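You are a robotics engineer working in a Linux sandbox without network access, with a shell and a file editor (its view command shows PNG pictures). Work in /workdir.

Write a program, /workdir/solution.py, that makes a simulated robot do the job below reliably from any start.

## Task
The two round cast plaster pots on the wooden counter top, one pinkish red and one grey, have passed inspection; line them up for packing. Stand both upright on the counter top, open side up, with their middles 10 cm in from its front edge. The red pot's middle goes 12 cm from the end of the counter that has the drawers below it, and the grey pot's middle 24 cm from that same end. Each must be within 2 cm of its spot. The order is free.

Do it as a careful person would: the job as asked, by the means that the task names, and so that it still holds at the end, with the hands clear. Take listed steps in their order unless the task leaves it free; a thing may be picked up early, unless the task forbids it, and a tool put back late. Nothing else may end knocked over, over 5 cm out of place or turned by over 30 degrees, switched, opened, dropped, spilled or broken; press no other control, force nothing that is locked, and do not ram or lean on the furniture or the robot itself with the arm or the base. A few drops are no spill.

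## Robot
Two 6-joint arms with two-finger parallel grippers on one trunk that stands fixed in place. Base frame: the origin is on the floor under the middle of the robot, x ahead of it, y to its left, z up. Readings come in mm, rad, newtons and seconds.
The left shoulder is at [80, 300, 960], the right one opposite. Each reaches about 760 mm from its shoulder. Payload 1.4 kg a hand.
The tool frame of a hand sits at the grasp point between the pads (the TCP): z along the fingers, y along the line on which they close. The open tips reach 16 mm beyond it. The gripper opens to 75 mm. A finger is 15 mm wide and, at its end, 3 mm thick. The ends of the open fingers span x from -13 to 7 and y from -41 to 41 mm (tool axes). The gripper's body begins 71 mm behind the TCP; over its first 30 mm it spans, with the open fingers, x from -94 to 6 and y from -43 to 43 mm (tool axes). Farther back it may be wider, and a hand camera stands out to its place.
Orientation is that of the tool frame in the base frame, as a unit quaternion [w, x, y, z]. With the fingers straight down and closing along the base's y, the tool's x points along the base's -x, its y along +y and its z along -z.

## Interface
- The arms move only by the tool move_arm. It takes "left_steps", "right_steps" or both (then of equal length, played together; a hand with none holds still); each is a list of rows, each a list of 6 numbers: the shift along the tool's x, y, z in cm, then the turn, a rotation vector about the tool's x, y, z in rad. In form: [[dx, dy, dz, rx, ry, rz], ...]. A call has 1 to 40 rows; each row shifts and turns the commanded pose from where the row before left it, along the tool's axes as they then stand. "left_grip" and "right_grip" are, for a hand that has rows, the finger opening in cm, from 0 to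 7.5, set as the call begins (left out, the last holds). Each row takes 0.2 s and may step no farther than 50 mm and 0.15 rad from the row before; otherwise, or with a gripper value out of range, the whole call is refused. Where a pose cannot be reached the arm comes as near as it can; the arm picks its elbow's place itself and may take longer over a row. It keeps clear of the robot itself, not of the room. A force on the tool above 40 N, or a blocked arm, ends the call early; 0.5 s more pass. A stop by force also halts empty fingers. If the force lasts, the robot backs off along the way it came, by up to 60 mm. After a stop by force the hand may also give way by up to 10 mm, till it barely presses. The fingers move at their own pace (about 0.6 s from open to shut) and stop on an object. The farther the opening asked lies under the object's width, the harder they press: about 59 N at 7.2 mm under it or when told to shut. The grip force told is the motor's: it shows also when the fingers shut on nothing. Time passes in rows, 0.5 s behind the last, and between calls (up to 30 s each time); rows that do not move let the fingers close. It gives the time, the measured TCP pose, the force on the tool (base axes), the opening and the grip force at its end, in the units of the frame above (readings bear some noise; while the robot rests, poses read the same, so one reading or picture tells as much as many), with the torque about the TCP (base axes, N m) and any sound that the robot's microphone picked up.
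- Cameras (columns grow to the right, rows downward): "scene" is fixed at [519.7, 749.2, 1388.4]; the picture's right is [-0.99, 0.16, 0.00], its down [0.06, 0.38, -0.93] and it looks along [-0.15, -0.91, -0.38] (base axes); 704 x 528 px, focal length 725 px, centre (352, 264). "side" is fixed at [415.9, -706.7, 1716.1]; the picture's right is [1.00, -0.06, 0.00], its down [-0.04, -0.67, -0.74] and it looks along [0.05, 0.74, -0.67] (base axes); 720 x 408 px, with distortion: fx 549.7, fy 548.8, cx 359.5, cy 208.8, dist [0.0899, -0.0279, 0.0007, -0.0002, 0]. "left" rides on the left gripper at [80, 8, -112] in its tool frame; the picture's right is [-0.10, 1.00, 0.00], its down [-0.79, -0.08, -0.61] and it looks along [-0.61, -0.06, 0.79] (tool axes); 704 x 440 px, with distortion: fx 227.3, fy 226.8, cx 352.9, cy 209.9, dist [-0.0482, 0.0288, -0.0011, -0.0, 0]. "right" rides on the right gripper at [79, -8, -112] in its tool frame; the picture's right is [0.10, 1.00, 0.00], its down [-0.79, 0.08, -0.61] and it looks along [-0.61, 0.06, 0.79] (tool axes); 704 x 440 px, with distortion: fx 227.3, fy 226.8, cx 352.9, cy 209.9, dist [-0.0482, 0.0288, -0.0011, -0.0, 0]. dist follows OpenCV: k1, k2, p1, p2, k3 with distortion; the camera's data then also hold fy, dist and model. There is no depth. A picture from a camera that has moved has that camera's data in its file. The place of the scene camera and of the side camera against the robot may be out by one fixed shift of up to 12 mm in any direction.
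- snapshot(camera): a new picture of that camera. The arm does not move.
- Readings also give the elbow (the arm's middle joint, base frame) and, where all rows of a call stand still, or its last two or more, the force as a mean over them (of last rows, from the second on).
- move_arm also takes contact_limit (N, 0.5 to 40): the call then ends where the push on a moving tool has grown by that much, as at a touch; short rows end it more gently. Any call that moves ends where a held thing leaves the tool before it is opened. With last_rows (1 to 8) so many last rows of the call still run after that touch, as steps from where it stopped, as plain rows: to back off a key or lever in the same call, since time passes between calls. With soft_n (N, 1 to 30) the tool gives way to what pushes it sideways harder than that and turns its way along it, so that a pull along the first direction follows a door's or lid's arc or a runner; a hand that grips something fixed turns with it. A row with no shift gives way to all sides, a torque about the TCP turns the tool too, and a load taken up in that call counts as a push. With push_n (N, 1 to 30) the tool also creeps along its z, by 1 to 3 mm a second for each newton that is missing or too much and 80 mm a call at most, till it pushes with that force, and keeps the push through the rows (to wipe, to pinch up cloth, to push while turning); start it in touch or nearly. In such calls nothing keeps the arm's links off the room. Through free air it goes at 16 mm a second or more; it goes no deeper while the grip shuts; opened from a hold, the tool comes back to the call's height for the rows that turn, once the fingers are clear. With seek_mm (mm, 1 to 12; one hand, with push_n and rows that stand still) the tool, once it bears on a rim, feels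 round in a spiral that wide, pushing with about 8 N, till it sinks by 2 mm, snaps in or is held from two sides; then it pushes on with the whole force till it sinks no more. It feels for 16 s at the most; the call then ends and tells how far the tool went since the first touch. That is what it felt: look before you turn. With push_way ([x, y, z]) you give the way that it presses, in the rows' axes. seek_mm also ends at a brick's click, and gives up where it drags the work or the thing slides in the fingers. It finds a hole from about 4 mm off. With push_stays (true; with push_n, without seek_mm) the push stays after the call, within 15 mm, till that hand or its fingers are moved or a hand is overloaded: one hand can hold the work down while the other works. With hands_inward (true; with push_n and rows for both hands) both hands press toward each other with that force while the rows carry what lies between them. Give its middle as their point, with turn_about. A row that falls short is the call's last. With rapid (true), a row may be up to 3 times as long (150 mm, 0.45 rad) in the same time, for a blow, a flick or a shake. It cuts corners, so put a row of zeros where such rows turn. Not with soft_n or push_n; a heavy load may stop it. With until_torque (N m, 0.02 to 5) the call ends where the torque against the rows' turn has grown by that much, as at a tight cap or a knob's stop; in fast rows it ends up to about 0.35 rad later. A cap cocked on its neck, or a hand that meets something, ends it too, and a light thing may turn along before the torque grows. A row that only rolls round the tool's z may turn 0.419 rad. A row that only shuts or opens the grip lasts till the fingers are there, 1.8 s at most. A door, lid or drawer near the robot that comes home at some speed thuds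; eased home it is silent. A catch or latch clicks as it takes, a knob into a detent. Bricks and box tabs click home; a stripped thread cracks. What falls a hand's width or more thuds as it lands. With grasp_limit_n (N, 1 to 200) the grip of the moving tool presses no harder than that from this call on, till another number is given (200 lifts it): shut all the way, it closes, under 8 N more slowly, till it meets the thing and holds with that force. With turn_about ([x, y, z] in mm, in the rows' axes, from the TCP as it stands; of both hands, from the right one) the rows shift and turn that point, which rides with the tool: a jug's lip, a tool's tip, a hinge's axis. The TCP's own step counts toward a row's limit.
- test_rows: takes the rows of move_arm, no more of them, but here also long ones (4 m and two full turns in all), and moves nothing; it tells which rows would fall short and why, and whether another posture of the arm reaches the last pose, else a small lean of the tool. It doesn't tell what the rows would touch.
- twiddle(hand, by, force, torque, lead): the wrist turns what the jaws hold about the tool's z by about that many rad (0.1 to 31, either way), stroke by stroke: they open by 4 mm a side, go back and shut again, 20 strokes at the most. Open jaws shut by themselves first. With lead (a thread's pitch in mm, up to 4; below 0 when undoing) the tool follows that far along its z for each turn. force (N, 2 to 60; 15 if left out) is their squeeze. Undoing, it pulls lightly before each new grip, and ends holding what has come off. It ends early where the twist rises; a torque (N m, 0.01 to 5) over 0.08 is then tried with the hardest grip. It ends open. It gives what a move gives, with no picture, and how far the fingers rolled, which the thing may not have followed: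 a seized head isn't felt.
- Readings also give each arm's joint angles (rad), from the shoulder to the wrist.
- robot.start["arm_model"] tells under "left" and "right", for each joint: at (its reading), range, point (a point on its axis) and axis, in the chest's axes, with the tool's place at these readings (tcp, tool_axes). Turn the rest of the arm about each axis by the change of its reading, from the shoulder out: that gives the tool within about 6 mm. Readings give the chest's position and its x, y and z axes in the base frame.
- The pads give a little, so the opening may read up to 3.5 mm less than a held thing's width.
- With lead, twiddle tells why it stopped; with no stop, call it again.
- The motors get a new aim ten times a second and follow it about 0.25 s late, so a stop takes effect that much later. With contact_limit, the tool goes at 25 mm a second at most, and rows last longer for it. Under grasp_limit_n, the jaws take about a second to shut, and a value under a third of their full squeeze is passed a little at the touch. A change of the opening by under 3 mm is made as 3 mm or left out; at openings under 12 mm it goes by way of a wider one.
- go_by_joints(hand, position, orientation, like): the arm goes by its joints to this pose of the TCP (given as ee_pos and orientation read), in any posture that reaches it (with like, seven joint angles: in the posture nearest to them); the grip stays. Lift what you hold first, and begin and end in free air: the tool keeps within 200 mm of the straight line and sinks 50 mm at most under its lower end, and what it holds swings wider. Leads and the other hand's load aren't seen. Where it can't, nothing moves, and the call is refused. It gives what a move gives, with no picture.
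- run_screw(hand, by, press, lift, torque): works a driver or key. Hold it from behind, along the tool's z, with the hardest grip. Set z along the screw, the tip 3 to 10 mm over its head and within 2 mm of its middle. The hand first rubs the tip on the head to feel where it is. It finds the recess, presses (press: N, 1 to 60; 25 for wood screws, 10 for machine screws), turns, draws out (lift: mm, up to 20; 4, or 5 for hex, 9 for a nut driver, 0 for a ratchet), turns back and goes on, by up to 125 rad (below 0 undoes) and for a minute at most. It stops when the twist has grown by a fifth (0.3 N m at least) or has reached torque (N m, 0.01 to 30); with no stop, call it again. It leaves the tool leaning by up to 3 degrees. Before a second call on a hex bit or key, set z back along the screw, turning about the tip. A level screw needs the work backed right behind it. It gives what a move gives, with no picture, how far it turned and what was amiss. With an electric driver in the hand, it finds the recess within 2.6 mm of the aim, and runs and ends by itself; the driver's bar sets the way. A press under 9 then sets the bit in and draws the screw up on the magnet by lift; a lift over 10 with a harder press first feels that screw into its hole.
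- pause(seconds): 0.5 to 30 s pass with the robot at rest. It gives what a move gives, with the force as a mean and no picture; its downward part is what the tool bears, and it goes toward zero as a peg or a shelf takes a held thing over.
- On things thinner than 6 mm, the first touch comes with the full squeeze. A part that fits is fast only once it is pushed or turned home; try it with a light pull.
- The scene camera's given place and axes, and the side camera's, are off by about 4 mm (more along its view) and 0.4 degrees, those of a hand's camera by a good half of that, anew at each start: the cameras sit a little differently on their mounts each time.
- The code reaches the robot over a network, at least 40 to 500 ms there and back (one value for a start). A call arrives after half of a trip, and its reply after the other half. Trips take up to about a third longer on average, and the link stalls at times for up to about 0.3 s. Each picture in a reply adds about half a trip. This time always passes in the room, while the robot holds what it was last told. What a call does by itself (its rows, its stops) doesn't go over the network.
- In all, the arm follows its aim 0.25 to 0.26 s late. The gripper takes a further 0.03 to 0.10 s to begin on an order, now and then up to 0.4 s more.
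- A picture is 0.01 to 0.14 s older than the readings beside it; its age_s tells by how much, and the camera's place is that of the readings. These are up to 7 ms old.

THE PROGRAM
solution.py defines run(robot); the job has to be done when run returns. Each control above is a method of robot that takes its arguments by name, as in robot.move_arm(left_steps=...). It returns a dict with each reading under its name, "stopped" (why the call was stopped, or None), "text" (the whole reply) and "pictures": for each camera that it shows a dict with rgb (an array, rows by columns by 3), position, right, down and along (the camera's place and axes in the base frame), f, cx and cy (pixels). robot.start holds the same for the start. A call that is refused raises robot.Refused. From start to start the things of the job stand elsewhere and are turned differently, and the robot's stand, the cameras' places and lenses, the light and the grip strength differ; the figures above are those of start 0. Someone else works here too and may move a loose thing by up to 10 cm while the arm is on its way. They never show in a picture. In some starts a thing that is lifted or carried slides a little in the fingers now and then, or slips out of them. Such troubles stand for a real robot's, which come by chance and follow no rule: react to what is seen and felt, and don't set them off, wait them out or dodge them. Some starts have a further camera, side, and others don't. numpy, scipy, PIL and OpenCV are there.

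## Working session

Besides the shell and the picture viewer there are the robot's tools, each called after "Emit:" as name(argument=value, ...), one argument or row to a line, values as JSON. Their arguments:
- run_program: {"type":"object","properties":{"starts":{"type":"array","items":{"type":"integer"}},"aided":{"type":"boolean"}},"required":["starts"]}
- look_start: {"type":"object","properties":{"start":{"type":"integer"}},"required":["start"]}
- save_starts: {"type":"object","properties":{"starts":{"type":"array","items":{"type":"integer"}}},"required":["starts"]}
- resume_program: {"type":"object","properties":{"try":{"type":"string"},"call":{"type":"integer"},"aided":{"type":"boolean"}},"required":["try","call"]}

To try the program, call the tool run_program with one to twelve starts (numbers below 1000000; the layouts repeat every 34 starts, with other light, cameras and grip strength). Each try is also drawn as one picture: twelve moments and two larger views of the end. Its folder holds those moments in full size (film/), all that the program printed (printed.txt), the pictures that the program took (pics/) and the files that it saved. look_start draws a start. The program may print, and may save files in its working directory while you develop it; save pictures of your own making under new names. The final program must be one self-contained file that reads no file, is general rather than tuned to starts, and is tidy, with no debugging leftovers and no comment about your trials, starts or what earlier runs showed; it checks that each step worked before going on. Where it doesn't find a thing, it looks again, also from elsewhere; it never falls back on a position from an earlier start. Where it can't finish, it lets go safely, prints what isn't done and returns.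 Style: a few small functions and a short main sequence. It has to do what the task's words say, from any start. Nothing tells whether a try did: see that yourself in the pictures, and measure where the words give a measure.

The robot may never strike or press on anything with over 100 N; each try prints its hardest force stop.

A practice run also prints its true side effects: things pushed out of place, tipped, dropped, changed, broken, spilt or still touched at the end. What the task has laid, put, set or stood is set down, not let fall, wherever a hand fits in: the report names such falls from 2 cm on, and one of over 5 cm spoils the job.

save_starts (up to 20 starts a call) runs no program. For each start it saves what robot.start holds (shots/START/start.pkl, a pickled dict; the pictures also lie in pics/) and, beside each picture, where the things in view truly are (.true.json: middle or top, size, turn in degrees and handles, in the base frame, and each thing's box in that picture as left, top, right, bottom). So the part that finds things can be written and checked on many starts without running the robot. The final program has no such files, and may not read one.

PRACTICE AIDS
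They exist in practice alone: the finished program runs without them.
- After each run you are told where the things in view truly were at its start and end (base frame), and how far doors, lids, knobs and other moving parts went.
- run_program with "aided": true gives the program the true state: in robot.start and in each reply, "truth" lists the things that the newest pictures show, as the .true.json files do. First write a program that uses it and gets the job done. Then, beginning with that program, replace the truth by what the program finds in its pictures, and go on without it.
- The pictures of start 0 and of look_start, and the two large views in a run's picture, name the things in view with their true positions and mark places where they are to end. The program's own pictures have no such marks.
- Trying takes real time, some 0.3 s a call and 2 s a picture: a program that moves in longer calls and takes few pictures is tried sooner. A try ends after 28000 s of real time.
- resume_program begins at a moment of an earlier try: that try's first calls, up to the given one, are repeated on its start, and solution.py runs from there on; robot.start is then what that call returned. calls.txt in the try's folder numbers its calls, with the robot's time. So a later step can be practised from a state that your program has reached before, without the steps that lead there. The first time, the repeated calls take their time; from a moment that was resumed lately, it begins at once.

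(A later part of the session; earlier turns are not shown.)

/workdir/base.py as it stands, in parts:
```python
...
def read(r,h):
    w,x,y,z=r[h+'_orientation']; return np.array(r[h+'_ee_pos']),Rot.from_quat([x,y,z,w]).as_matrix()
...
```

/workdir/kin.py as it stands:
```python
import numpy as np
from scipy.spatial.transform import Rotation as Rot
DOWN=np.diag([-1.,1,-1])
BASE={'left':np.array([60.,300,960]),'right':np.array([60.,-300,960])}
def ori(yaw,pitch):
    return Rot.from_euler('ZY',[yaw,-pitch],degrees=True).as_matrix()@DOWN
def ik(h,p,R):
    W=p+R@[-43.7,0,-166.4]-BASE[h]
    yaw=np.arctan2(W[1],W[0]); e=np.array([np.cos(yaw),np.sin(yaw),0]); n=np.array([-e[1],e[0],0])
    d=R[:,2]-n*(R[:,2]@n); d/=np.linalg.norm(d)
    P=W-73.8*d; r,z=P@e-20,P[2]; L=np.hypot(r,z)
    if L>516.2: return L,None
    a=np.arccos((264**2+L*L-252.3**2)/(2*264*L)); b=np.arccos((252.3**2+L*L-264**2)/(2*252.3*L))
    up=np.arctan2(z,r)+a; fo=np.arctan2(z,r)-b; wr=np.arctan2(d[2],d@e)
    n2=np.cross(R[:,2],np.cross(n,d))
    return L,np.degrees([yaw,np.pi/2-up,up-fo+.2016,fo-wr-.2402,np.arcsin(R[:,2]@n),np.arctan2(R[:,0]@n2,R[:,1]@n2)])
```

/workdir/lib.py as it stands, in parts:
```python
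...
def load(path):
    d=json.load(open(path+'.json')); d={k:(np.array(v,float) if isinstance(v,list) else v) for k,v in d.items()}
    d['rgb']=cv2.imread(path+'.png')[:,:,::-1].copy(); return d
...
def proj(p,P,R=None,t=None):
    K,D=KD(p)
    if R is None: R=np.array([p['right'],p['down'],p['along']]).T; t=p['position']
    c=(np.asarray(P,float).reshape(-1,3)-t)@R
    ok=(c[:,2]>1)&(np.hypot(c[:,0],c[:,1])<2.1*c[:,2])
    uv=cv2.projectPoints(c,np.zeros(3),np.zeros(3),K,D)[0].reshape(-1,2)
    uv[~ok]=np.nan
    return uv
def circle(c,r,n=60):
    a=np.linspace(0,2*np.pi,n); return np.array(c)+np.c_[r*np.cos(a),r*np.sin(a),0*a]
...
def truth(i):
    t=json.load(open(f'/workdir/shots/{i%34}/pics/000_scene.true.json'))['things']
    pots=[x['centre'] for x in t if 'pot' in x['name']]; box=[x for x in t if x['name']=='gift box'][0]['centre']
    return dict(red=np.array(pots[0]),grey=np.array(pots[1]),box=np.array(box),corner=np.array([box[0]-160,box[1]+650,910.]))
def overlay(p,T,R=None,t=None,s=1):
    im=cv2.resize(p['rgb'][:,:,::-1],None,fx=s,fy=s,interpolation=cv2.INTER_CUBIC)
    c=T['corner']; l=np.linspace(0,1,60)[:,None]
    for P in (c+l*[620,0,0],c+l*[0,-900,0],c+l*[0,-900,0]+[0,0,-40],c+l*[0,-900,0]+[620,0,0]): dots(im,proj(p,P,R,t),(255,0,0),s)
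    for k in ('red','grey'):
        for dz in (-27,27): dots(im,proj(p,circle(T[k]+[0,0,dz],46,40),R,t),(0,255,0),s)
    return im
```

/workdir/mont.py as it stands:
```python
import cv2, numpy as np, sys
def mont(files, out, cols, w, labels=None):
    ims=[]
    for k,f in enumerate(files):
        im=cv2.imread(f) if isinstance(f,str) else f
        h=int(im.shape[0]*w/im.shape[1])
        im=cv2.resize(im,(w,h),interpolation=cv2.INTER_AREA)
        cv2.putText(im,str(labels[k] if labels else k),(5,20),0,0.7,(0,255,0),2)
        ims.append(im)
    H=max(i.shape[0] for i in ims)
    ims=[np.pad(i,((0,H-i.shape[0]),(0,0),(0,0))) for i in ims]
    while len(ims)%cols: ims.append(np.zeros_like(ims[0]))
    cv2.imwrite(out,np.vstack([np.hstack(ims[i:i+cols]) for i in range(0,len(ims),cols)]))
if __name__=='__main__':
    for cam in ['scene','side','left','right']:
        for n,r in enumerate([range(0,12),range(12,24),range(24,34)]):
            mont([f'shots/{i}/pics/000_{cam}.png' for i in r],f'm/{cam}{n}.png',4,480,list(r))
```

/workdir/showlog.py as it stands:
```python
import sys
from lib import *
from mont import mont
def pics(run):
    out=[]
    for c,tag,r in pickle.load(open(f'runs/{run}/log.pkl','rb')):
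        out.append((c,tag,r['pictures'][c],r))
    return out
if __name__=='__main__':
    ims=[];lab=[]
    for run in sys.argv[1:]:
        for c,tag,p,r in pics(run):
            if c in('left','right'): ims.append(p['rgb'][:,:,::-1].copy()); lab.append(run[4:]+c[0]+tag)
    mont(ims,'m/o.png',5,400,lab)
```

View /workdir/m/o.png

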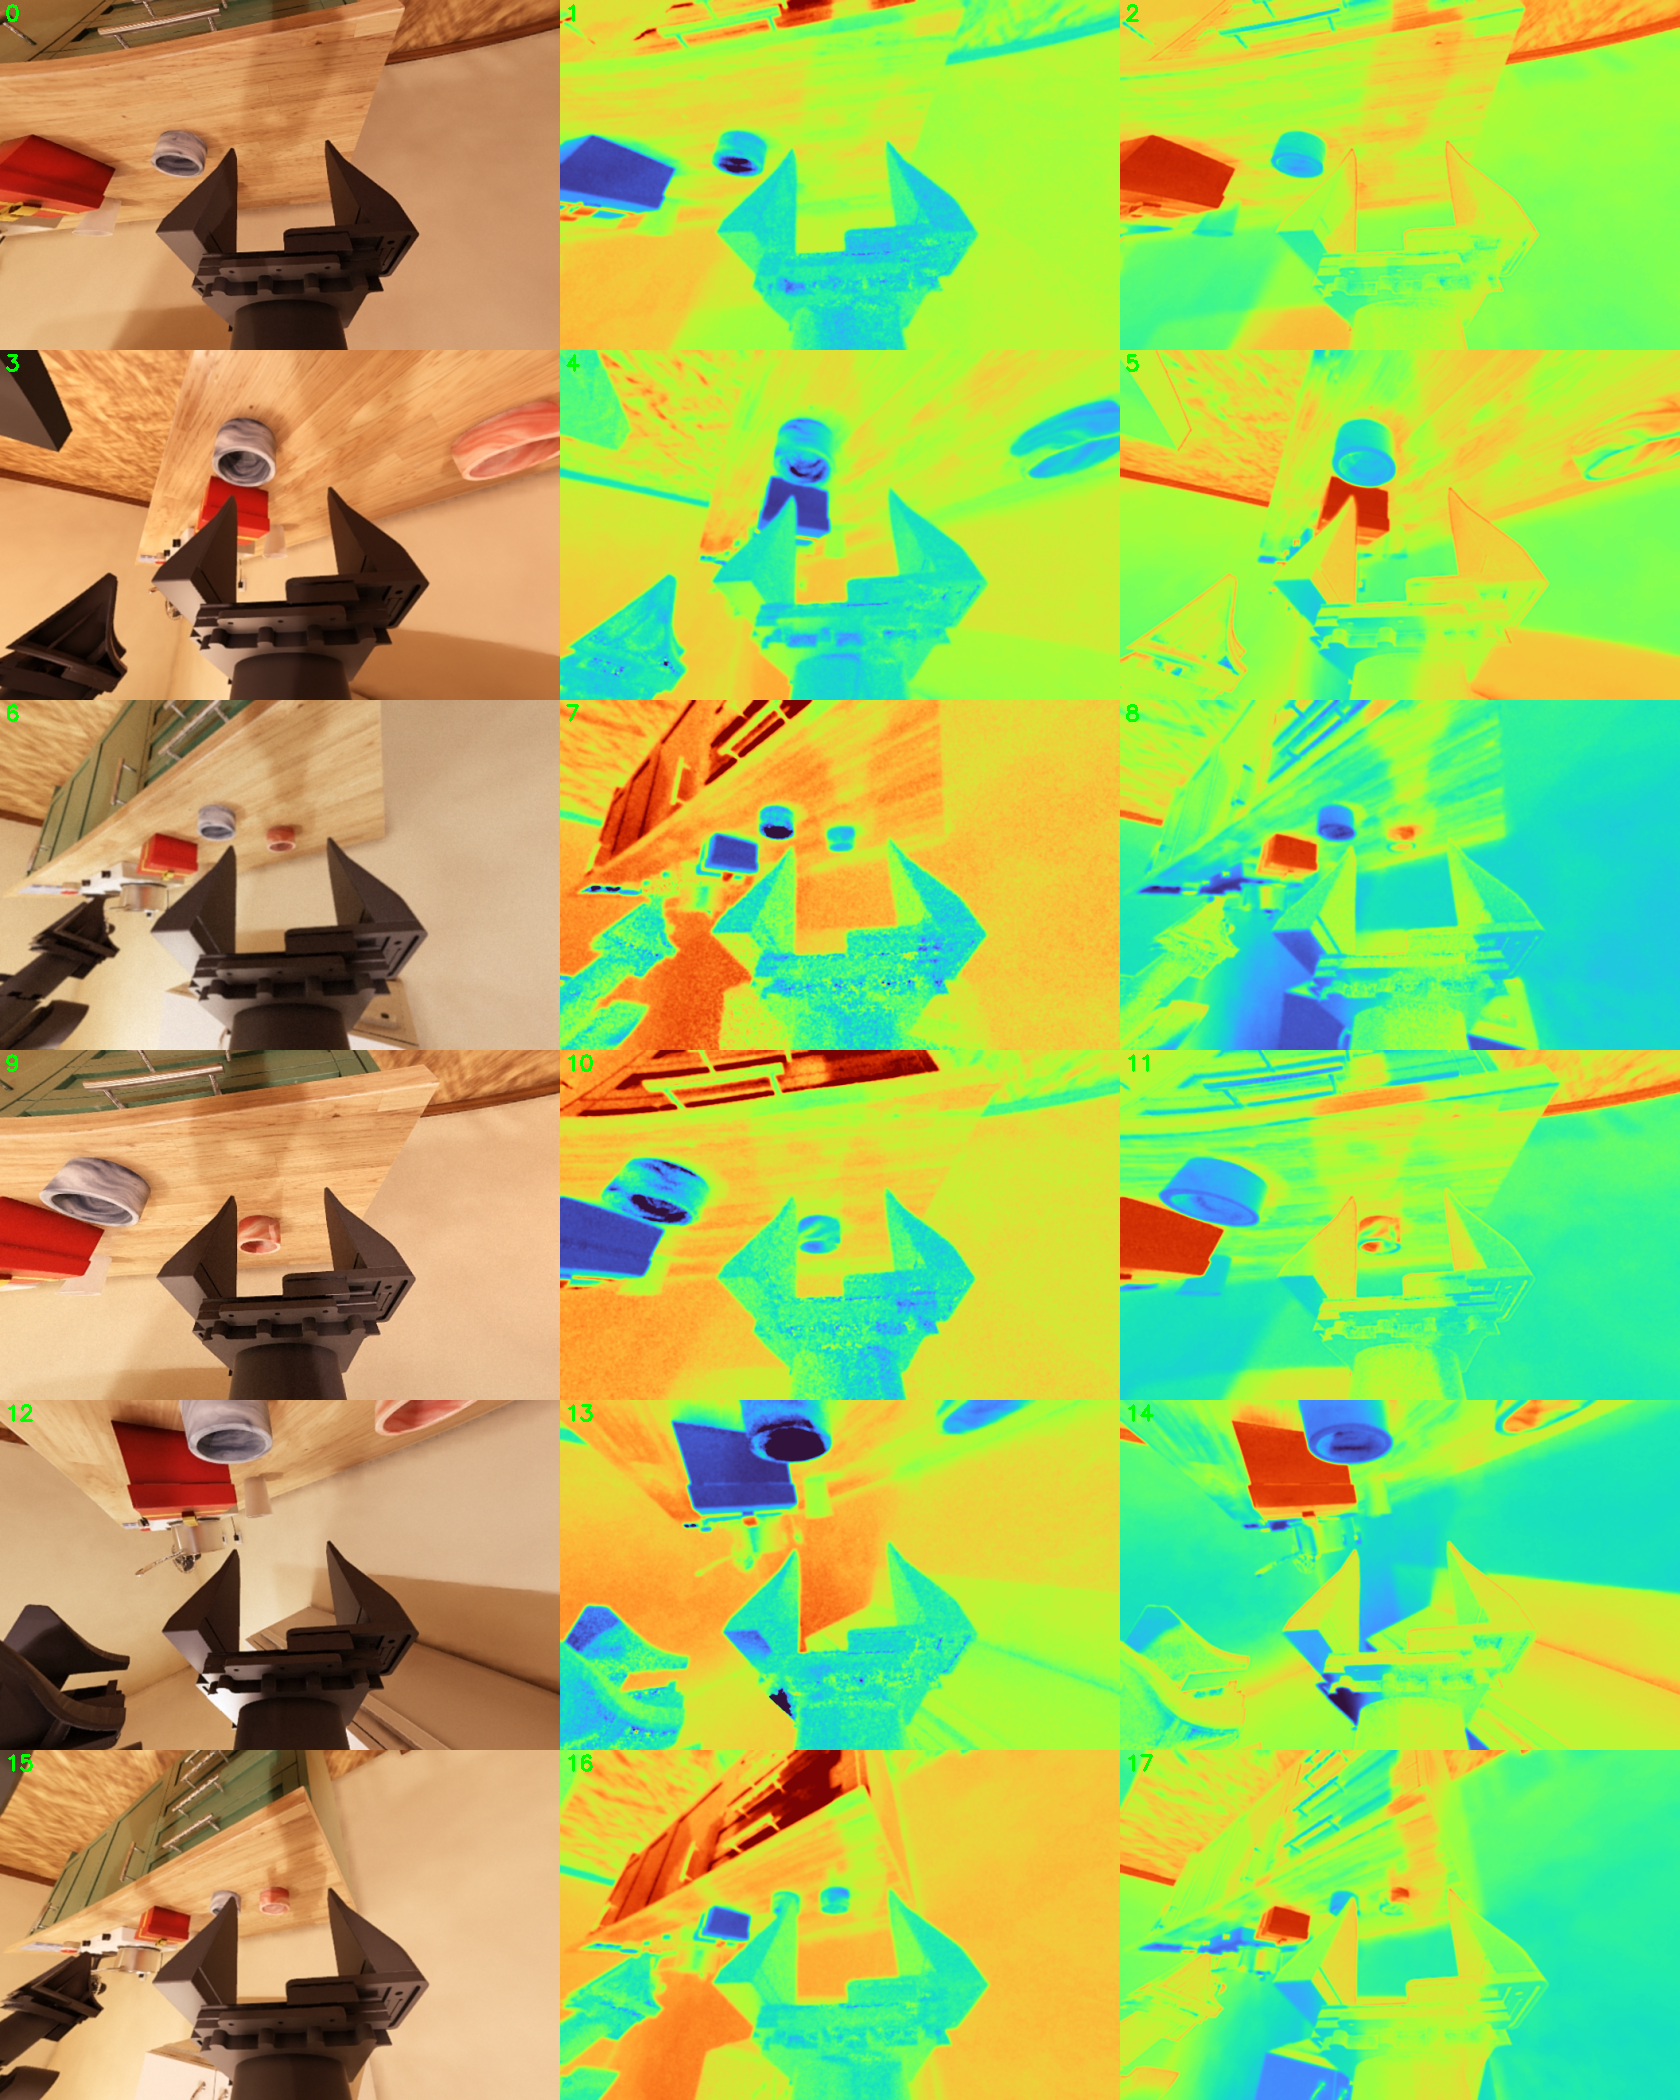

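```bash
cd /workdir; cat > calib.py <<'E'
from showlog import *
from scipy.optimize import least_squares
from scipy.ndimage import map_coordinates, gaussian_filter1d
RO,RI,H=46,38,54
def feats(p):
    x=cv2.GaussianBlur(p['rgb'].astype(np.float32),(0,0),.7)+8
    hue=np.degrees(np.arctan2(np.sqrt(3)*(x[...,1]-x[...,2]),2*x[...,0]-x[...,1]-x[...,2]))
    sat=(x[...,0]-x[...,2])/x[...,0]
    h0=np.median(hue); s0=np.median(sat[:200]); 
    return hue-h0,sat-s0,np.log(x.mean(2)),x
def blobs(p):
    h,s,v,x=feats(p); v0=np.median(v)
    pot=(h<-8)&(v>v0-1.0)
    box=(x[...,0]-x[...,2])/x[...,0]>.8
    out={}
    for k,m in (('grey',pot&(s<-.12)),('red',pot&(s>-.12)&~box)):
        m=cv2.morphologyEx(m.astype(np.uint8),cv2.MORPH_OPEN,np.ones((5,5)))
        m=cv2.morphologyEx(m,cv2.MORPH_CLOSE,np.ones((7,7)))
        n,l,st,c=cv2.connectedComponentsWithStats(m); out[k]=[(st[i],c[i]) for i in range(1,n) if st[i,4]>100]
    return out
def pot_pts(c,cam,ro=RO,ri=RI):
    "points, tangents, kind"
    d=cam[:2]-c[:2]; a0=np.arctan2(d[1],d[0]); half=np.arccos(min(1,ro/np.hypot(*d)))
    P=[];T=[];K=[]
    def arc(r,z,a,k):
        P.append(np.c_[c[0]+r*np.cos(a),c[1]+r*np.sin(a),z+0*a]); T.append(np.c_[-np.sin(a),np.cos(a),0*a]); K.extend([k]*len(a))
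    arc(ro,910,a0+np.linspace(-half,half,24)[2:-2],0)
    if cam[2]>970:
        arc(ro,964,a0+np.linspace(half,2*np.pi-half,28)[2:-2],1)
        if cam[2]>990: arc(ri,964,a0+np.linspace(0,2*np.pi,36,endpoint=False),2)
    else: arc(ro,964,a0+np.linspace(-half,half,24)[2:-2],1)
    for sg in (-1,1):
        z=np.linspace(916,958,8); a=a0+sg*half
        P.append(np.c_[c[0]+ro*np.cos(a)+0*z,c[1]+ro*np.sin(a)+0*z,z]); T.append(np.tile([0,0,1.],(8,1))); K.extend([3]*8)
    return np.vstack(P),np.vstack(T),np.array(K)
def edge_pts(c,cam,th=30,depth=600):
    l=np.linspace(10,900,90); zf=910-th*(cam[0]<c[0]); ze=910-th*(cam[1]>c[1]); m=np.linspace(10,depth-10,60)
    P=np.r_[np.c_[c[0]+0*l,c[1]-l,zf+0*l],np.c_[c[0]+m,c[1]+0*m,ze+0*m]]
    return P,np.r_[np.tile([0,1.,0],(90,1)),np.tile([1.,0,0],(60,1))],np.r_[[4]*90,[5]*60]
def measure(p,F,dark,P,T,R,t,W):
    u=proj(p,P,R,t); d=proj(p,P+T,R,t)-u; d/=np.linalg.norm(d,axis=1)[:,None]; n=np.c_[-d[:,1],d[:,0]]
    ok=np.isfinite(u).all(1)&np.isfinite(n).all(1); u[~ok]=-100; n[~ok]=0; d[~ok]=0
    s=np.arange(-W-2,W+2.01,.5); k=np.arange(-3,4)
    g=u[:,None,None]+s[None,:,None,None]*n[:,None,None]+k[None,None,:,None]*d[:,None,None]
    gx,gy=[g[...,i].reshape(len(u),-1).astype(np.float32) for i in (0,1)]
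    v=cv2.remap(F,gx,gy,cv2.INTER_LINEAR,borderMode=cv2.BORDER_REPLICATE).reshape(len(u),len(s),7,3).mean(2)
    dk=cv2.remap(dark,gx,gy,cv2.INTER_NEAREST,borderValue=1).reshape(len(u),len(s),7).max(2)
    e=np.linalg.norm(gaussian_filter1d(v,1.5,axis=1,order=1),axis=2)*(dk==0); e[:,:4]=0;e[:,-4:]=0
    j=(e*np.exp(-.5*(s/W/1.2)**2)).argmax(1); i=np.arange(len(u)); j=np.clip(j,1,len(s)-2)
    a,b,c=e[i,j-1],e[i,j],e[i,j+1]; off=np.clip(.5*(a-c)/(a-2*b+c-1e-9),-1,1)
    ok&=(b>.004)&(dk[:,len(s)//2]==0)
    return u+n*(s[j]+.5*off)[:,None],n,ok
def fit(p,T,x0,Ws=(16,10,6,4,3,2),**kw):
    h,s,v,x=feats(p); F=np.dstack([np.clip(h,-20,20)/40,s*1.5,v*.7]).astype(np.float32)
    dark=(v<np.median(v)-1.0).astype(np.uint8); dark[:150]=0; dark=cv2.dilate(cv2.morphologyEx(dark,cv2.MORPH_OPEN,np.ones((3,3))),np.ones((7,7)))
    R0=np.array([p['right'],p['down'],p['along']]).T; t0=p['position']
    pose=lambda x:(Rot.from_rotvec(np.radians(x[3:])).as_matrix()@R0,t0+x[:3])
    x=x0.copy()
    for W in Ws:
        R,t=pose(x); parts=[pot_pts(T[k],t,**kw) for k in ('red','grey')]+[edge_pts(T['corner'],t)]
        P,Tn,K=[np.concatenate(z) for z in zip(*parts)]
        m,n,ok=measure(p,F,dark,P,Tn,R,t,W if W>0 else 2)
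        if W>4: ok&=K!=2
        res=lambda x:np.r_[np.nan_to_num(((proj(p,P[ok],*pose(x))-m[ok])*n[ok]).sum(1)),(x-x0)/[30,30,30,4,4,4]]
        so=least_squares(res,x,loss='cauchy',f_scale=max(.5,W/5)); x=so.x
    r=so.fun[:-6]; sd=np.sqrt(np.diag(np.linalg.inv(so.jac.T@so.jac)))*.5
    return x,pose(x),(abs(r)<.8).sum(),len(r),sd,[np.median(r[K[ok]==k]) if (K[ok]==k).sum()>5 else np.nan for k in range(6)]
if __name__=='__main__':
    out=[];ims=[];lab=[]; rng=np.random.default_rng(0)
    for run in sys.argv[1:]:
        T=truth(int(run.split('start')[1]))
        for c,tag,p,r in pics(run):
            if c not in('left','right'): continue
            tcp=np.array(r[c+'_ee_pos']); B=np.array([60,300 if c=='left' else -300,960.]); e=(tcp-B)*[1,1,0]; e/=np.linalg.norm(e); n=np.cross([0,0,1],e)
            best=None
            for it in range(14):
                a=rng.uniform(0,5); w=n*a+rng.normal(0,1.2,3); x0=np.r_[np.cross(np.radians(n*a*rng.uniform(0,1)),p['position']-B)+rng.normal(0,4,3),w]
                if it==0 and out and out[-1][0]==run and out[-1][1]==c: x0=out[-1][4]
                f=fit(p,T,x0)
                if best is None or f[2]>best[2]: best=f
            x,(R,t),good,tot,sd,bias=best
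            dR=Rot.from_rotvec(np.radians(x[3:])).as_matrix(); d=t+dR@(tcp-p['position'])-tcp; A=np.array([e,n,[0,0,1]])
            print(run[4:],c[0],f'{tag:7s} r={np.hypot(*(tcp-B)[:2]):.0f} z={tcp[2]:.0f} tcp',np.round(A@d,1),'rot',np.round(A@x[3:],1),good,tot,'sd',np.round(sd,1))
            out.append((run,c,tag,r,x,good,tot,sd,bias)); ims.append(overlay(p,T,R,t)); lab.append(c[0]+tag)
    pickle.dump(out,open('m/cal_'+sys.argv[1]+'.pkl','wb')); mont(ims,'m/cal_'+sys.argv[1]+'.png',4,500,lab)
E
(python3 calib.py 004_start0 > m/a.txt &  python3 calib.py 004_start32 > m/b.txt; wait); cat m/a.txt m/b.txt
```

```text
Traceback (most recent call last):
  File "/workdir/calib.py", line 74, in <module>
    tcp=np.array(r[c+'_ee_pos']); B=np.array([60,300 if c=='left' else -300,960.]); e=(tcp-B)*[1,1,0]; e/=np.linalg.norm(e); n=np.cross([0,0,1],e)
                 ~^^^^^^^^^^^^^
KeyError: 'left_ee_pos'
Traceback (most recent call last):
  File "/workdir/calib.py", line 74, in <module>
    tcp=np.array(r[c+'_ee_pos']); B=np.array([60,300 if c=='left' else -300,960.]); e=(tcp-B)*[1,1,0]; e/=np.linalg.norm(e); n=np.cross([0,0,1],e)
                 ~^^^^^^^^^^^^^
KeyError: 'left_ee_pos'
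```

View /workdir/m/cal_004_start0.png

```text
The path /workdir/m/cal_004_start0.png does not exist. Please provide a valid path.
```

```bash
cd /workdir; python3 -c "
from showlog import *
c,tag,p,r=pics('004_start0')[1]; print({k:v for k,v in r.items() if k!='pictures'})
for i in range(0,34,6):
  s=pickle.load(open(f'shots/{i}/start.pkl','rb'))
  for h in ('left','right'):
    w,x,y,z=s[h+'_orientation']; M=Rot.from_quat([x,y,z,w]).as_matrix(); p=s['pictures'][h]
    print(i,h,M.T@(p['position']-s[h+'_ee_pos']),np.degrees(Rot.from_matrix(M.T@np.array([p['right'],p['down'],p['along']]).T).as_euler('xyz')))
"
python3 - <<'E'
s=open('/workdir/calib.py').read()
s=s.replace("tcp=np.array(r[c+'_ee_pos']);","tcp,M=tool(run,c,p);").replace("if __name__","""def tool(run,h,p):
    s=pickle.load(open(f'shots/{int(run.split("start")[1])%34}/start.pkl','rb')); q=s['pictures'][h]
    w,x,y,z=s[h+'_orientation']; M=Rot.from_quat([x,y,z,w]).as_matrix(); ax=lambda p:np.array([p['right'],p['down'],p['along']]).T
    D=ax(p)@ax(q).T
    return p['position']+D@(s[h+'_ee_pos']-q['position']),D@M
if __name__""").replace("out.append((run,c,tag,r,","out.append((run,c,tag,(tcp,M,p['position']),")
open('/workdir/calib.py','w').write(s)
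E
export OMP_NUM_THREADS=1; (python3 calib.py 004_start0 > m/a.txt &  python3 calib.py 004_start32 > m/b.txt; wait); cat m/a.txt m/b.txt
```

```text
{'stopped': None, 'text': 'taken', 'taken': '', 'truth': [{'name': 'candle pot', 'centre': [636.0, 90.0, 937.0], 'size': [92.0, 92.0, 54.0], 'yaw': 27.0, 'tilt': 0, 'foot_top_z': [910.0, 964.0]}, {'name': 'candle pot', 'centre': [674.0, -140.0, 937.0], 'size': [92.0, 92.0, 54.0], 'yaw': 6.0, 'tilt': 0, 'foot_top_z': [910.0, 964.0]}, {'name': 'box lid', 'centre': [490.0, -350.0, 1007.0], 'size': [139.0, 139.0, 52.0], 'yaw': -82.0, 'tilt': 0, 'foot_top_z': [981.0, 1033.0]}, {'name': 'gift box', 'centre': [490.0, -350.0, 958.0], 'size': [131.0, 131.0, 97.0], 'yaw': -82.0, 'tilt': 0, 'foot_top_z': [910.0, 1007.0]}]}
0 left [  79.65    8.63 -111.11] [-37.62  -0.11  95.55]
0 right [  78.73   -8.12 -112.23] [-37.69  -0.01  84.32]
6 left [  79.16    8.4  -110.99] [-37.82  -0.01  95.65]
6 right [  79.25   -8.37 -112.27] [-37.75  -0.    84.43]
12 left [  80.28    7.64 -111.23] [-37.65  -0.04  95.49]
12 right [  79.2    -7.07 -112.21] [-37.74  -0.06  84.36]
18 left [  78.85    7.62 -111.19] [-37.82   0.03  95.65]
18 right [  80.22   -8.53 -112.09] [-37.75  -0.02  84.43]
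24 left [  80.06    7.95 -111.34] [-37.72  -0.01  95.67]
24 right [  79.19   -6.98 -112.27] [-37.75   0.07  84.35]
30 left [  78.61    8.45 -110.99] [-37.79   0.07  95.58]
30 right [  79.61   -8.26 -112.25] [-37.68  -0.01  84.34]
start0 l survey  r=258 z=1134 tcp [  40.4   49.4 -153.2] rot [  5.4 -11.5  -4.4] 196 277 sd [0.7 0.3 1.9 0.  0.2 0. ]
start0 l over    r=331 z=1087 tcp [ 4.8  3.4 -5.3] rot [ 1.8  2.6 -3.2] 146 212 sd [0.5 0.8 0.9 0.1 0.1 0. ]
start0 l hi45    r=538 z=1089 tcp [ 5.2  0.  -4.8] rot [ 1.9  2.6 -2.1] 153 206 sd [0.5 0.4 1.  0.1 0.3 0.1]
start0 l look45  r=549 z=1041 tcp [ 3.2  0.2 -6. ] rot [ 2.5  1.8 -2.9] 132 200 sd [0.2 0.3 0.6 0.1 0.2 0.1]
start0 l pre45   r=608 z=1003 tcp [ 3.7  3.4 -6.6] rot [ 2.5  1.7 -2.6] 131 195 sd [0.2 0.2 0.3 0.  0.1 0. ]
start0 r survey  r=257 z=1132 tcp [ 5.5 -4.8 -5.5] rot [ 0.1 -0.7  1. ] 179 268 sd [0.5 0.9 1.  0.1 0.1 0.1]
start0 r hi65    r=612 z=1087 tcp [-1.5 -3.8 -0.7] rot [-0.9  0.   0.3] 101 111 sd [1.  1.8 1.  0.1 0.2 0.5]
start0 r look65  r=615 z=1022 tcp [ 0.3  6.6 -3.4] rot [-2.2 -1.1 -5.6] 114 144 sd [0.3 0.9 0.5 0.  0.1 0.2]
start0 r pre65   r=696 z=1007 tcp [-5.7  0.2 -0.6] rot [-1.7 -0.3 -2.4] 68 82 sd [1.2 3.  1.  0.1 0.3 1.2]
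start0 r hi50    r=566 z=1088 tcp [-1.9 -0.6  0.9] rot [-0.8 -0.2  0.6] 156 204 sd [0.5 0.4 0.3 0.  0.1 0.1]
start0 r look50  r=567 z=1033 tcp [-4.1  0.6 -0.2] rot [-0.9 -0.3 -0.2] 144 226 sd [0.5 0.5 0.4 0.  0.1 0.1]
start0 r pre50   r=633 z=1005 tcp [-0.7 -0.8 -0.3] rot [-0.8 -0.1  0.6] 116 190 sd [0.3 0.3 0.2 0.  0.1 0.1]
start32 l survey  r=258 z=1134 tcp [10.6  9.7 -4.1] rot [-2.4  4.7  0.1] 207 301 sd [1.2 1.1 1.9 0.1 0.3 0.1]
start32 l over    r=426 z=1054 tcp [-18.9   4.4  -8.5] rot [-0.6  1.4  0.4] 142 254 sd [0.4 1.  0.9 0.1 0.2 0.1]
start32 l hi50    r=560 z=1086 tcp [-0.2  4.9 -9.9] rot [-0.8  3.8 -0.1] 144 221 sd [0.4 0.3 0.6 0.1 0.1 0.1]
start32 l look50  r=564 z=1037 tcp [ -0.1   4.8 -11.7] rot [-0.6  3.5 -0.3] 136 205 sd [0.3 0.4 0.7 0.1 0.2 0.1]
start32 l pre50   r=631 z=1009 tcp [ -7.4   9.2 -34.3] rot [-1.   7.1  0.1] 115 187 sd [0.2 0.3 0.3 0.1 0.1 0.1]
start32 l hi55    r=585 z=1087 tcp [ -5.6   6.6 -11.4] rot [ 0.6  3.2 -0.3] 128 205 sd [0.5 0.3 0.5 0.1 0.1 0. ]
start32 l look55  r=589 z=1025 tcp [ -2.8   7.2 -15.3] rot [-0.6  3.6 -0.2] 134 228 sd [0.3 0.2 0.4 0.1 0.1 0. ]
start32 l pre55   r=653 z=1001 tcp [ -5.4   9.6 -16.1] rot [0.7 3.6 0.1] 78 138 sd [0.3 0.1 0.3 0.1 0.1 0.1]
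start32 r survey  r=259 z=1134 tcp [ 6.4 -8.3 -9. ] rot [-0.   1.6  1.4] 190 291 sd [0.6 0.9 0.7 0.1 0.1 0.1]
start32 r hi50    r=565 z=1090 tcp [-3.6 -2.7 -5.4] rot [-1.2  2.1  0.6] 125 134 sd [1.  1.3 1.1 0.1 0.2 0.4]
start32 r look50  r=566 z=1032 tcp [-2.6 -2.9 -6.7] rot [-1.2  2.3  0.9] 137 181 sd [0.4 0.5 0.2 0.  0.1 0.1]
start32 r pre50   r=632 z=1000 tcp [-7.5  0.9 -7.4] rot [-1.2  2.6  1.4] 114 146 sd [0.5 1.  0.4 0.  0.1 0.4]
start32 r hi25    r=436 z=1080 tcp [-6.3  2.1  2.5] rot [-1.4  2.2  1.2] 172 232 sd [0.6 0.5 0.5 0.1 0.1 0.1]
start32 r look25  r=467 z=1078 tcp [-3.8  1.4 -0.9] rot [-1.1  1.8  1.1] 167 228 sd [0.5 0.4 0.4 0.1 0.1 0.1]
start32 r pre25   r=497 z=1000 tcp [-3.5  0.7 -0.4] rot [-1.   2.   1.1] 126 181 sd [0.4 0.4 0.3 0.1 0.1 0.1]
```

View /workdir/m/cal_004_start0.png

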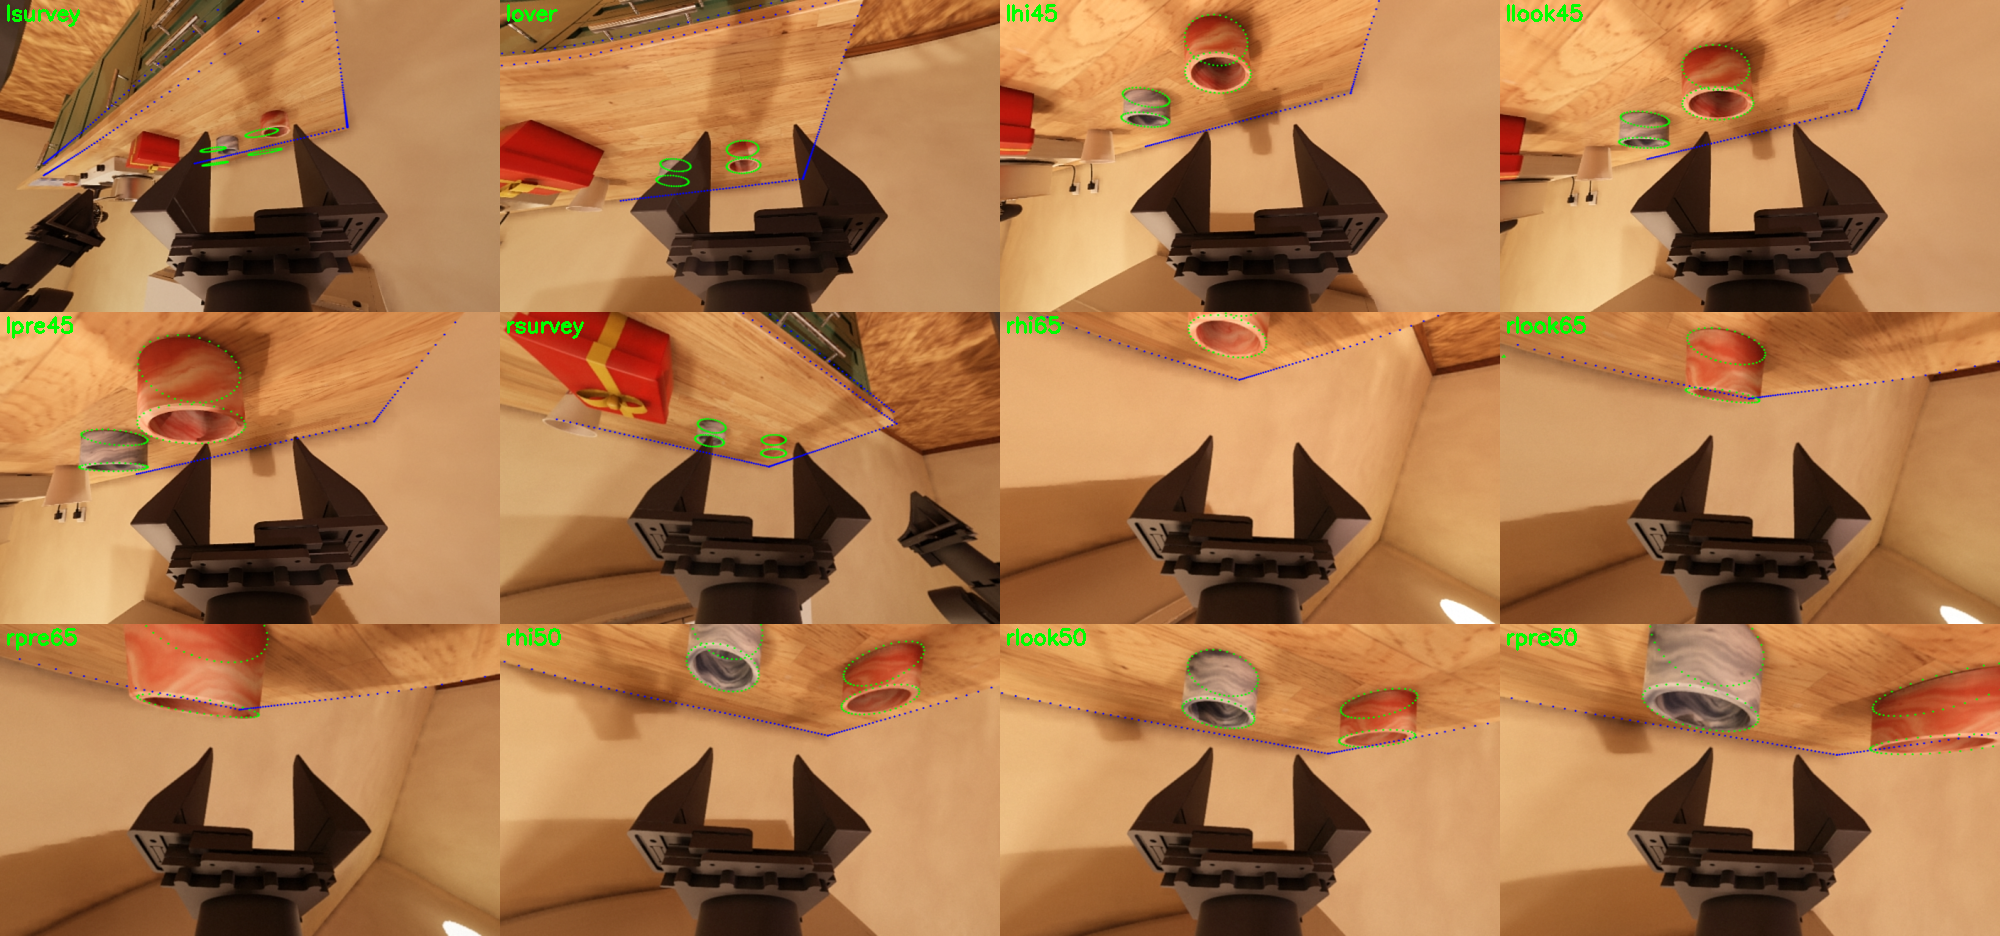

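```bash
cd /workdir; export OMP_NUM_THREADS=1; (python3 calib.py 004_start10 > m/a.txt &  python3 calib.py 004_start6 > m/b.txt; wait); cut -c1-100 m/a.txt m/b.txt; python3 -c "
from showlog import *
print([(t,p['age_s']) for c,t,p,r in pics('004_start10')])
print([(t,p['age_s']) for c,t,p,r in pics('004_start32')])
"
```

```text
start10 l survey  r=258 z=1133 tcp [ 6.9  6.7 -9.2] rot [-1.   6.8  2.7] 233 318 sd [0.3 1.4 1.2 0.1
start10 l over    r=310 z=1086 tcp [ 3.9  5.5 -6.1] rot [-0.5  6.   2.4] 175 264 sd [0.4 1.1 0.7 0.1
start10 l hi65    r=621 z=1086 tcp [  4.6   0.8 -23.8] rot [-2.5  5.8  0.9] 82 91 sd [0.5 1.3 0.8 0.
start10 l look65  r=625 z=1010 tcp [  4.7   3.1 -25.2] rot [-2.3  5.8 -0.3] 66 80 sd [1.4 1.9 1.  0.
start10 l pre65   r=701 z=1037 tcp [ 12.9   0.2 -26.6] rot [-1.5  8.8  6.7] 35 71 sd [0.8 1.5 0.4 0.
start10 l hi35    r=483 z=1090 tcp [ -7.6  12.8 -14.3] rot [-0.6  6.3  2.3] 133 222 sd [0.6 0.8 0.9 
start10 l look35  r=515 z=1063 tcp [ -9.2  14.1 -14.8] rot [-0.5  6.7  2.2] 122 186 sd [0.4 0.5 0.6 
start10 l pre35   r=561 z=1004 tcp [-15.2  15.9 -20.5] rot [-1.3  6.8  2.2] 89 118 sd [0.3 0.2 0.4 0
start10 r survey  r=259 z=1135 tcp [-1.8  3.  -3.9] rot [-1.3  1.6 -3. ] 178 284 sd [0.6 0.4 0.8 0.1
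start10 r hi25    r=377 z=1086 tcp [ 1.2 -1.9 -3.4] rot [-1.8  1.8 -1.4] 162 267 sd [0.5 0.3 0.5 0.1
start10 r look25  r=378 z=1063 tcp [ 2.1 -3.1 -4.8] rot [-1.7  1.9 -1.2] 163 268 sd [0.4 0.3 0.5 0. 
start10 r pre25   r=413 z=1004 tcp [ 1.7 -1.  -4.4] rot [-1.8  1.9 -1.2] 150 253 sd [0.2 0.2 0.2 0. 
start6 l survey  r=258 z=1135 tcp [ 3.2  1.3 16.8] rot [0.2 1.  0. ] 206 321 sd [0.6 1.  1.5 0.1 0.2
start6 l over    r=467 z=1023 tcp [ 0.9 -3.1  4.5] rot [ 1.3  0.2 -0.3] 141 237 sd [0.3 0.9 0.5 0.1 
start6 l hi65    r=629 z=1091 tcp [-6.5 -0.3 -0. ] rot [ 0.7 -0.6 -0.2] 69 84 sd [0.4 0.8 1.  0.2 0.
start6 l look65  r=632 z=1014 tcp [-5.2 -0.3  9.5] rot [-2.1  1.5  2.5] 78 126 sd [0.7 1.2 0.9 0.1 0
start6 l pre65   r=694 z=1004 tcp [-5.8  4.6 -0.7] rot [ 0.8 -1.3 -2.6] 56 83 sd [0.8 1.  0.6 0.1 0.
start6 l hi50    r=569 z=1089 tcp [-3.7  0.5 -0.9] rot [ 0.9 -0.4 -0.1] 164 204 sd [0.3 0.4 0.5 0.1 
start6 l look50  r=576 z=1033 tcp [-2.2  1.9 -2. ] rot [ 1. -0. -0.] 148 237 sd [0.4 0.5 0.5 0.1 0.1
start6 l pre50   r=632 z=1005 tcp [-5.4  5.1 -5.5] rot [-1.3 -1.8 -0.2] 112 198 sd [0.2 0.3 0.4 0.1 
start6 r survey  r=258 z=1132 tcp [4.6 1.9 6.9] rot [ 2.4 -2.2 -2. ] 182 312 sd [1.  1.1 1.1 0.1 0.1
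start6 r hi25    r=434 z=1093 tcp [0.6 3.5 5.3] rot [ 1.9 -2.4 -2.4] 154 283 sd [0.5 0.5 0.6 0.1 0.1
start6 r look25  r=450 z=1083 tcp [-0.2  5.2  4.6] rot [ 1.9 -2.4 -2.2] 153 277 sd [0.4 0.5 0.6 0.1 
start6 r pre25   r=511 z=999 tcp [-22.8  10.4  12.7] rot [ 0.9 -2.1 -2.6] 164 234 sd [0.3 0.3 0.4 0.
[('parked', 0.047), ('survey', 0.056), ('over', 0.037), ('hi65', 0.03), ('look65', 0.056), ('pre65', 0.035), ('hi35', 0.023), ('look35', 0.026), ('pre35', 0.041), ('survey', 0.048), ('hi25', 0.033), ('look25', 0.049), ('pre25', 0.042)]
[('parked', 0.048), ('survey', 0.019), ('over', 0.019), ('hi50', 0.049), ('look50', 0.049), ('pre50', 0.049), ('hi55', 0.026), ('look55', 0.039), ('pre55', 0.042), ('survey', 0.03), ('hi50', 0.023), ('look50', 0.047), ('pre50', 0.033), ('hi25', 0.036), ('look25', 0.023), ('pre25', 0.026)]
```

```bash
cd /workdir; export OMP_NUM_THREADS=1; (python3 calib.py 004_start4 > m/a.txt &  python3 calib.py 004_start16 > m/b.txt; wait; python3 calib.py 004_start3 > m/c.txt); cat > jfit.py <<'E'
from lib import *
from kin import *
import sys
from scipy.optimize import least_squares
def joints(h,p,R):
    W=p+R@[-43.7,0,-166.4]; B=BASE[h]; e=(W-B)*[1,1,0]; e/=np.linalg.norm(e); up=np.array([0,0,1.]); n=np.cross(up,e)
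    d=R[:,2]-n*(R[:,2]@n); d/=np.linalg.norm(d); P=W-73.8*d; S=B+20*e; L=min(516.2,np.linalg.norm(P-S)); u=(P-S)/np.linalg.norm(P-S)
    a=np.arccos((264**2+L*L-252.3**2)/(2*264*L)); E=S+264*(np.cos(a)*u+np.sin(a)*np.cross(u,n))
    return np.array([B,S,E,P,W,W]),np.array([up,n,n,n,np.cross(n,d),R[:,2]])
def jac(h,p,R,at):
    pts,ax=joints(h,p,R); return np.r_[np.cross(ax,at-pts).T*np.pi/180,ax.T]
if __name__=='__main__':
  for f in sys.argv[1:]:
    out=pickle.load(open(f,'rb'))
    for h in ('left','right'):
        D=[o for o in out if o[1]==h]
        J=[jac(h,o[3][0],o[3][1],o[3][2]) for o in D]; X=[o[4] for o in D]; S=[np.hypot(2*o[7],[1.5,1.5,1.5,.3,.3,.3]) for o in D]
        res=lambda q:np.r_[np.concatenate([(j@q-x)/s for j,x,s in zip(J,X,S)]),q/4]
        q=least_squares(res,np.zeros(6),loss='soft_l1').x; q=least_squares(res,q,loss='cauchy').x
        print(f[6:-4],h,'dq',q,' med|res|',np.median(abs(np.array([j@q-x for j,x in zip(J,X)])),0))
        if '-v' in f or len(sys.argv)<3:
            for o,j,x in zip(D,J,X): print('   ',o[2],x-j@q)
E
python3 jfit.py m/cal_004*.pkl; python3 jfit.py m/cal_004_start10.pkl; python3 -c "
from showlog import *
for run in ('004_start4','004_start16'):
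  print([(c[0]+t,[x['centre'][:2] for x in r['truth'] if 'pot' in x['name']][-1]) for c,t,p,r in pics(run)])
"
```

```text
004_start0 left dq [-0.12  3.87 -6.14  4.09 -0.06  3.48]  med|res| [2.1  1.27 3.1  0.27 0.19 0.26]
004_start0 right dq [ 0.11 -1.33  2.59 -1.47  0.23 -1.07]  med|res| [3.55 1.34 1.   0.15 0.13 0.11]
004_start10 left dq [ 1.67  5.75 -8.45  8.92  0.28 -0.94]  med|res| [1.64 5.09 2.7  0.13 0.2  0.25]
004_start10 right dq [ 0.64  2.03 -2.01  1.82  2.38  0.98]  med|res| [0.87 0.63 0.68 0.09 0.12 0.1 ]
004_start16 left dq [-0.5  -0.69 -0.7   1.04 -1.77  1.82]  med|res| [0.8  8.29 3.4  0.13 0.24 0.55]
004_start16 right dq [-0.08  2.36 -3.62  4.19 -0.53  1.07]  med|res| [2.18 2.94 2.34 0.14 0.34 0.21]
004_start3 left dq [ 0.02 -0.64  1.17  0.45 -0.5   3.07]  med|res| [0.37 2.19 0.83 0.28 0.11 0.09]
004_start3 right dq [ 0.39  0.06  1.67  2.6   0.5  -3.6 ]  med|res| [5.88 3.55 3.68 0.81 1.25 1.08]
004_start32 left dq [ 1.08  2.29 -3.06  4.26  1.24  0.39]  med|res| [2.22 1.12 2.02 0.81 0.72 0.1 ]
004_start32 right dq [ 0.08  1.03 -1.8   2.79  0.37 -1.42]  med|res| [1.7  2.74 1.51 0.17 0.1  0.15]
004_start4 left dq [-0.92 -2.27  3.8  -3.54 -1.48  0.22]  med|res| [1.7  1.94 1.84 0.21 0.25 0.18]
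004_start4 right dq [ 1.91 -0.56  1.33 -0.54  2.99  0.61]  med|res| [3.19 2.88 1.47 0.6  0.48 1.13]
004_start6 left dq [-0.06 -1.19  2.41 -1.37 -0.51  0.53]  med|res| [1.57 4.47 4.54 0.23 0.35 0.24]
004_start6 right dq [-0.06 -1.47  0.18 -1.   -0.71  2.9 ]  med|res| [3.66 0.5  3.09 0.06 0.06 0.11]
004_start10 left dq [ 1.67  5.75 -8.45  8.92  0.28 -0.94]  med|res| [1.64 5.09 2.7  0.13 0.2  0.25]
    survey [ 12.45  -5.49 -14.49   0.04   0.59   0.41]
    over [  7.36  -4.69 -11.22  -0.03  -0.08  -0.08]
    hi65 [ -0.68 -14.26   0.46  -1.52  -0.21  -0.89]
    look65 [-1.54 -8.68 -1.34 -1.27 -0.2  -2.16]
    pre65 [  8.82 -33.    13.65   0.07   2.52   5.  ]
    hi35 [ 0.82 -0.43  0.73  0.16 -0.15  0.03]
    look35 [ 1.73 -0.63  3.98  0.54  0.05 -0.04]
    pre35 [ 0.36  2.28  1.42  0.09  0.72 -0.05]
004_start10 right dq [ 0.64  2.03 -2.01  1.82  2.38  0.98]  med|res| [0.87 0.63 0.68 0.09 0.12 0.1 ]
    survey [-7.56  7.05 -3.71  0.13 -0.19 -1.45]
    hi25 [-0.43  0.14  0.74 -0.08 -0.07 -0.08]
    look25 [ 1.31 -0.67 -0.61  0.01  0.14  0.04]
    pre25 [ 0.2   0.58  0.54 -0.1   0.09  0.12]
[('sparked', [463.0, -83.0]), ('lsurvey', [463.0, -83.0]), ('lover', [463.0, -83.0]), ('lhi55', [463.0, -83.0]), ('llook55', [463.0, -83.0]), ('lpre55', [463.0, -83.0]), ('lhi30', [463.0, -83.0]), ('llook30', [463.0, -83.0]), ('lpre30', [474.0, -156.0]), ('rsurvey', [478.0, -182.0]), ('rhi55', [478.0, -182.0]), ('rlook55', [478.0, -182.0]), ('rpre55', [478.0, -182.0]), ('rhi25', [478.0, -182.0]), ('rlook25', [478.0, -182.0]), ('rpre25', [478.0, -182.0])]
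[('sparked', [516.0, -246.0]), ('lsurvey', [516.0, -246.0]), ('lover', [516.0, -246.0]), ('lhi65', [516.0, -246.0]), ('llook65', [516.0, -246.0]), ('lpre65', [516.0, -246.0]), ('rsurvey', [516.0, -246.0]), ('rhi50', [516.0, -246.0]), ('rlook50', [516.0, -246.0]), ('rpre50', [516.0, -246.0]), ('rhi25', [516.0, -246.0]), ('rlook25', [516.0, -246.0]), ('rpre25', [540.0, -194.0])]
```

```bash
cd /workdir; python3 -c "
from calib import *
ims=[]
for i,h,y in ((4,'left',-37.5),(9,'right',37.5)):
    s=pickle.load(open(f'shots/{i}/start.pkl','rb')); p=s['pictures'][h]
    w,x,yy,z=s[h+'_orientation']; M=Rot.from_quat([x,yy,z,w]).as_matrix()
    X,Z=np.meshgrid(np.arange(-100,30,.2),np.arange(-90,30,.2))
    P=np.stack([X,0*X+y,Z],-1).reshape(-1,3)@M.T+s[h+'_ee_pos']
    u=proj(p,P).reshape(*X.shape,2).astype(np.float32)
    im=cv2.remap((255*(p['rgb'][:,:,::-1]/255.)**.5).astype(np.uint8),u[...,0],u[...,1],cv2.INTER_CUBIC)
    for x in range(-100,30,10):
        for z in range(-90,30,10): cv2.circle(im,(int((x+100)*5),int((z+90)*5)),4 if x==0 or z==0 else 2,(0,0,255) if x==0 or z==0 else (255,0,0),-1)
    ims.append(im)
mont(ims,'m/o.png',2,650)
import glob
B=[o[8] for f in glob.glob('m/cal_004*.pkl') for o in pickle.load(open(f,'rb')) if o[2][:2] in('lo','hi','pr')]
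print(np.nanmedian(B,0))
"
```

```text
[0.68 0.18 0.01 0.03 0.02 0.01]
```

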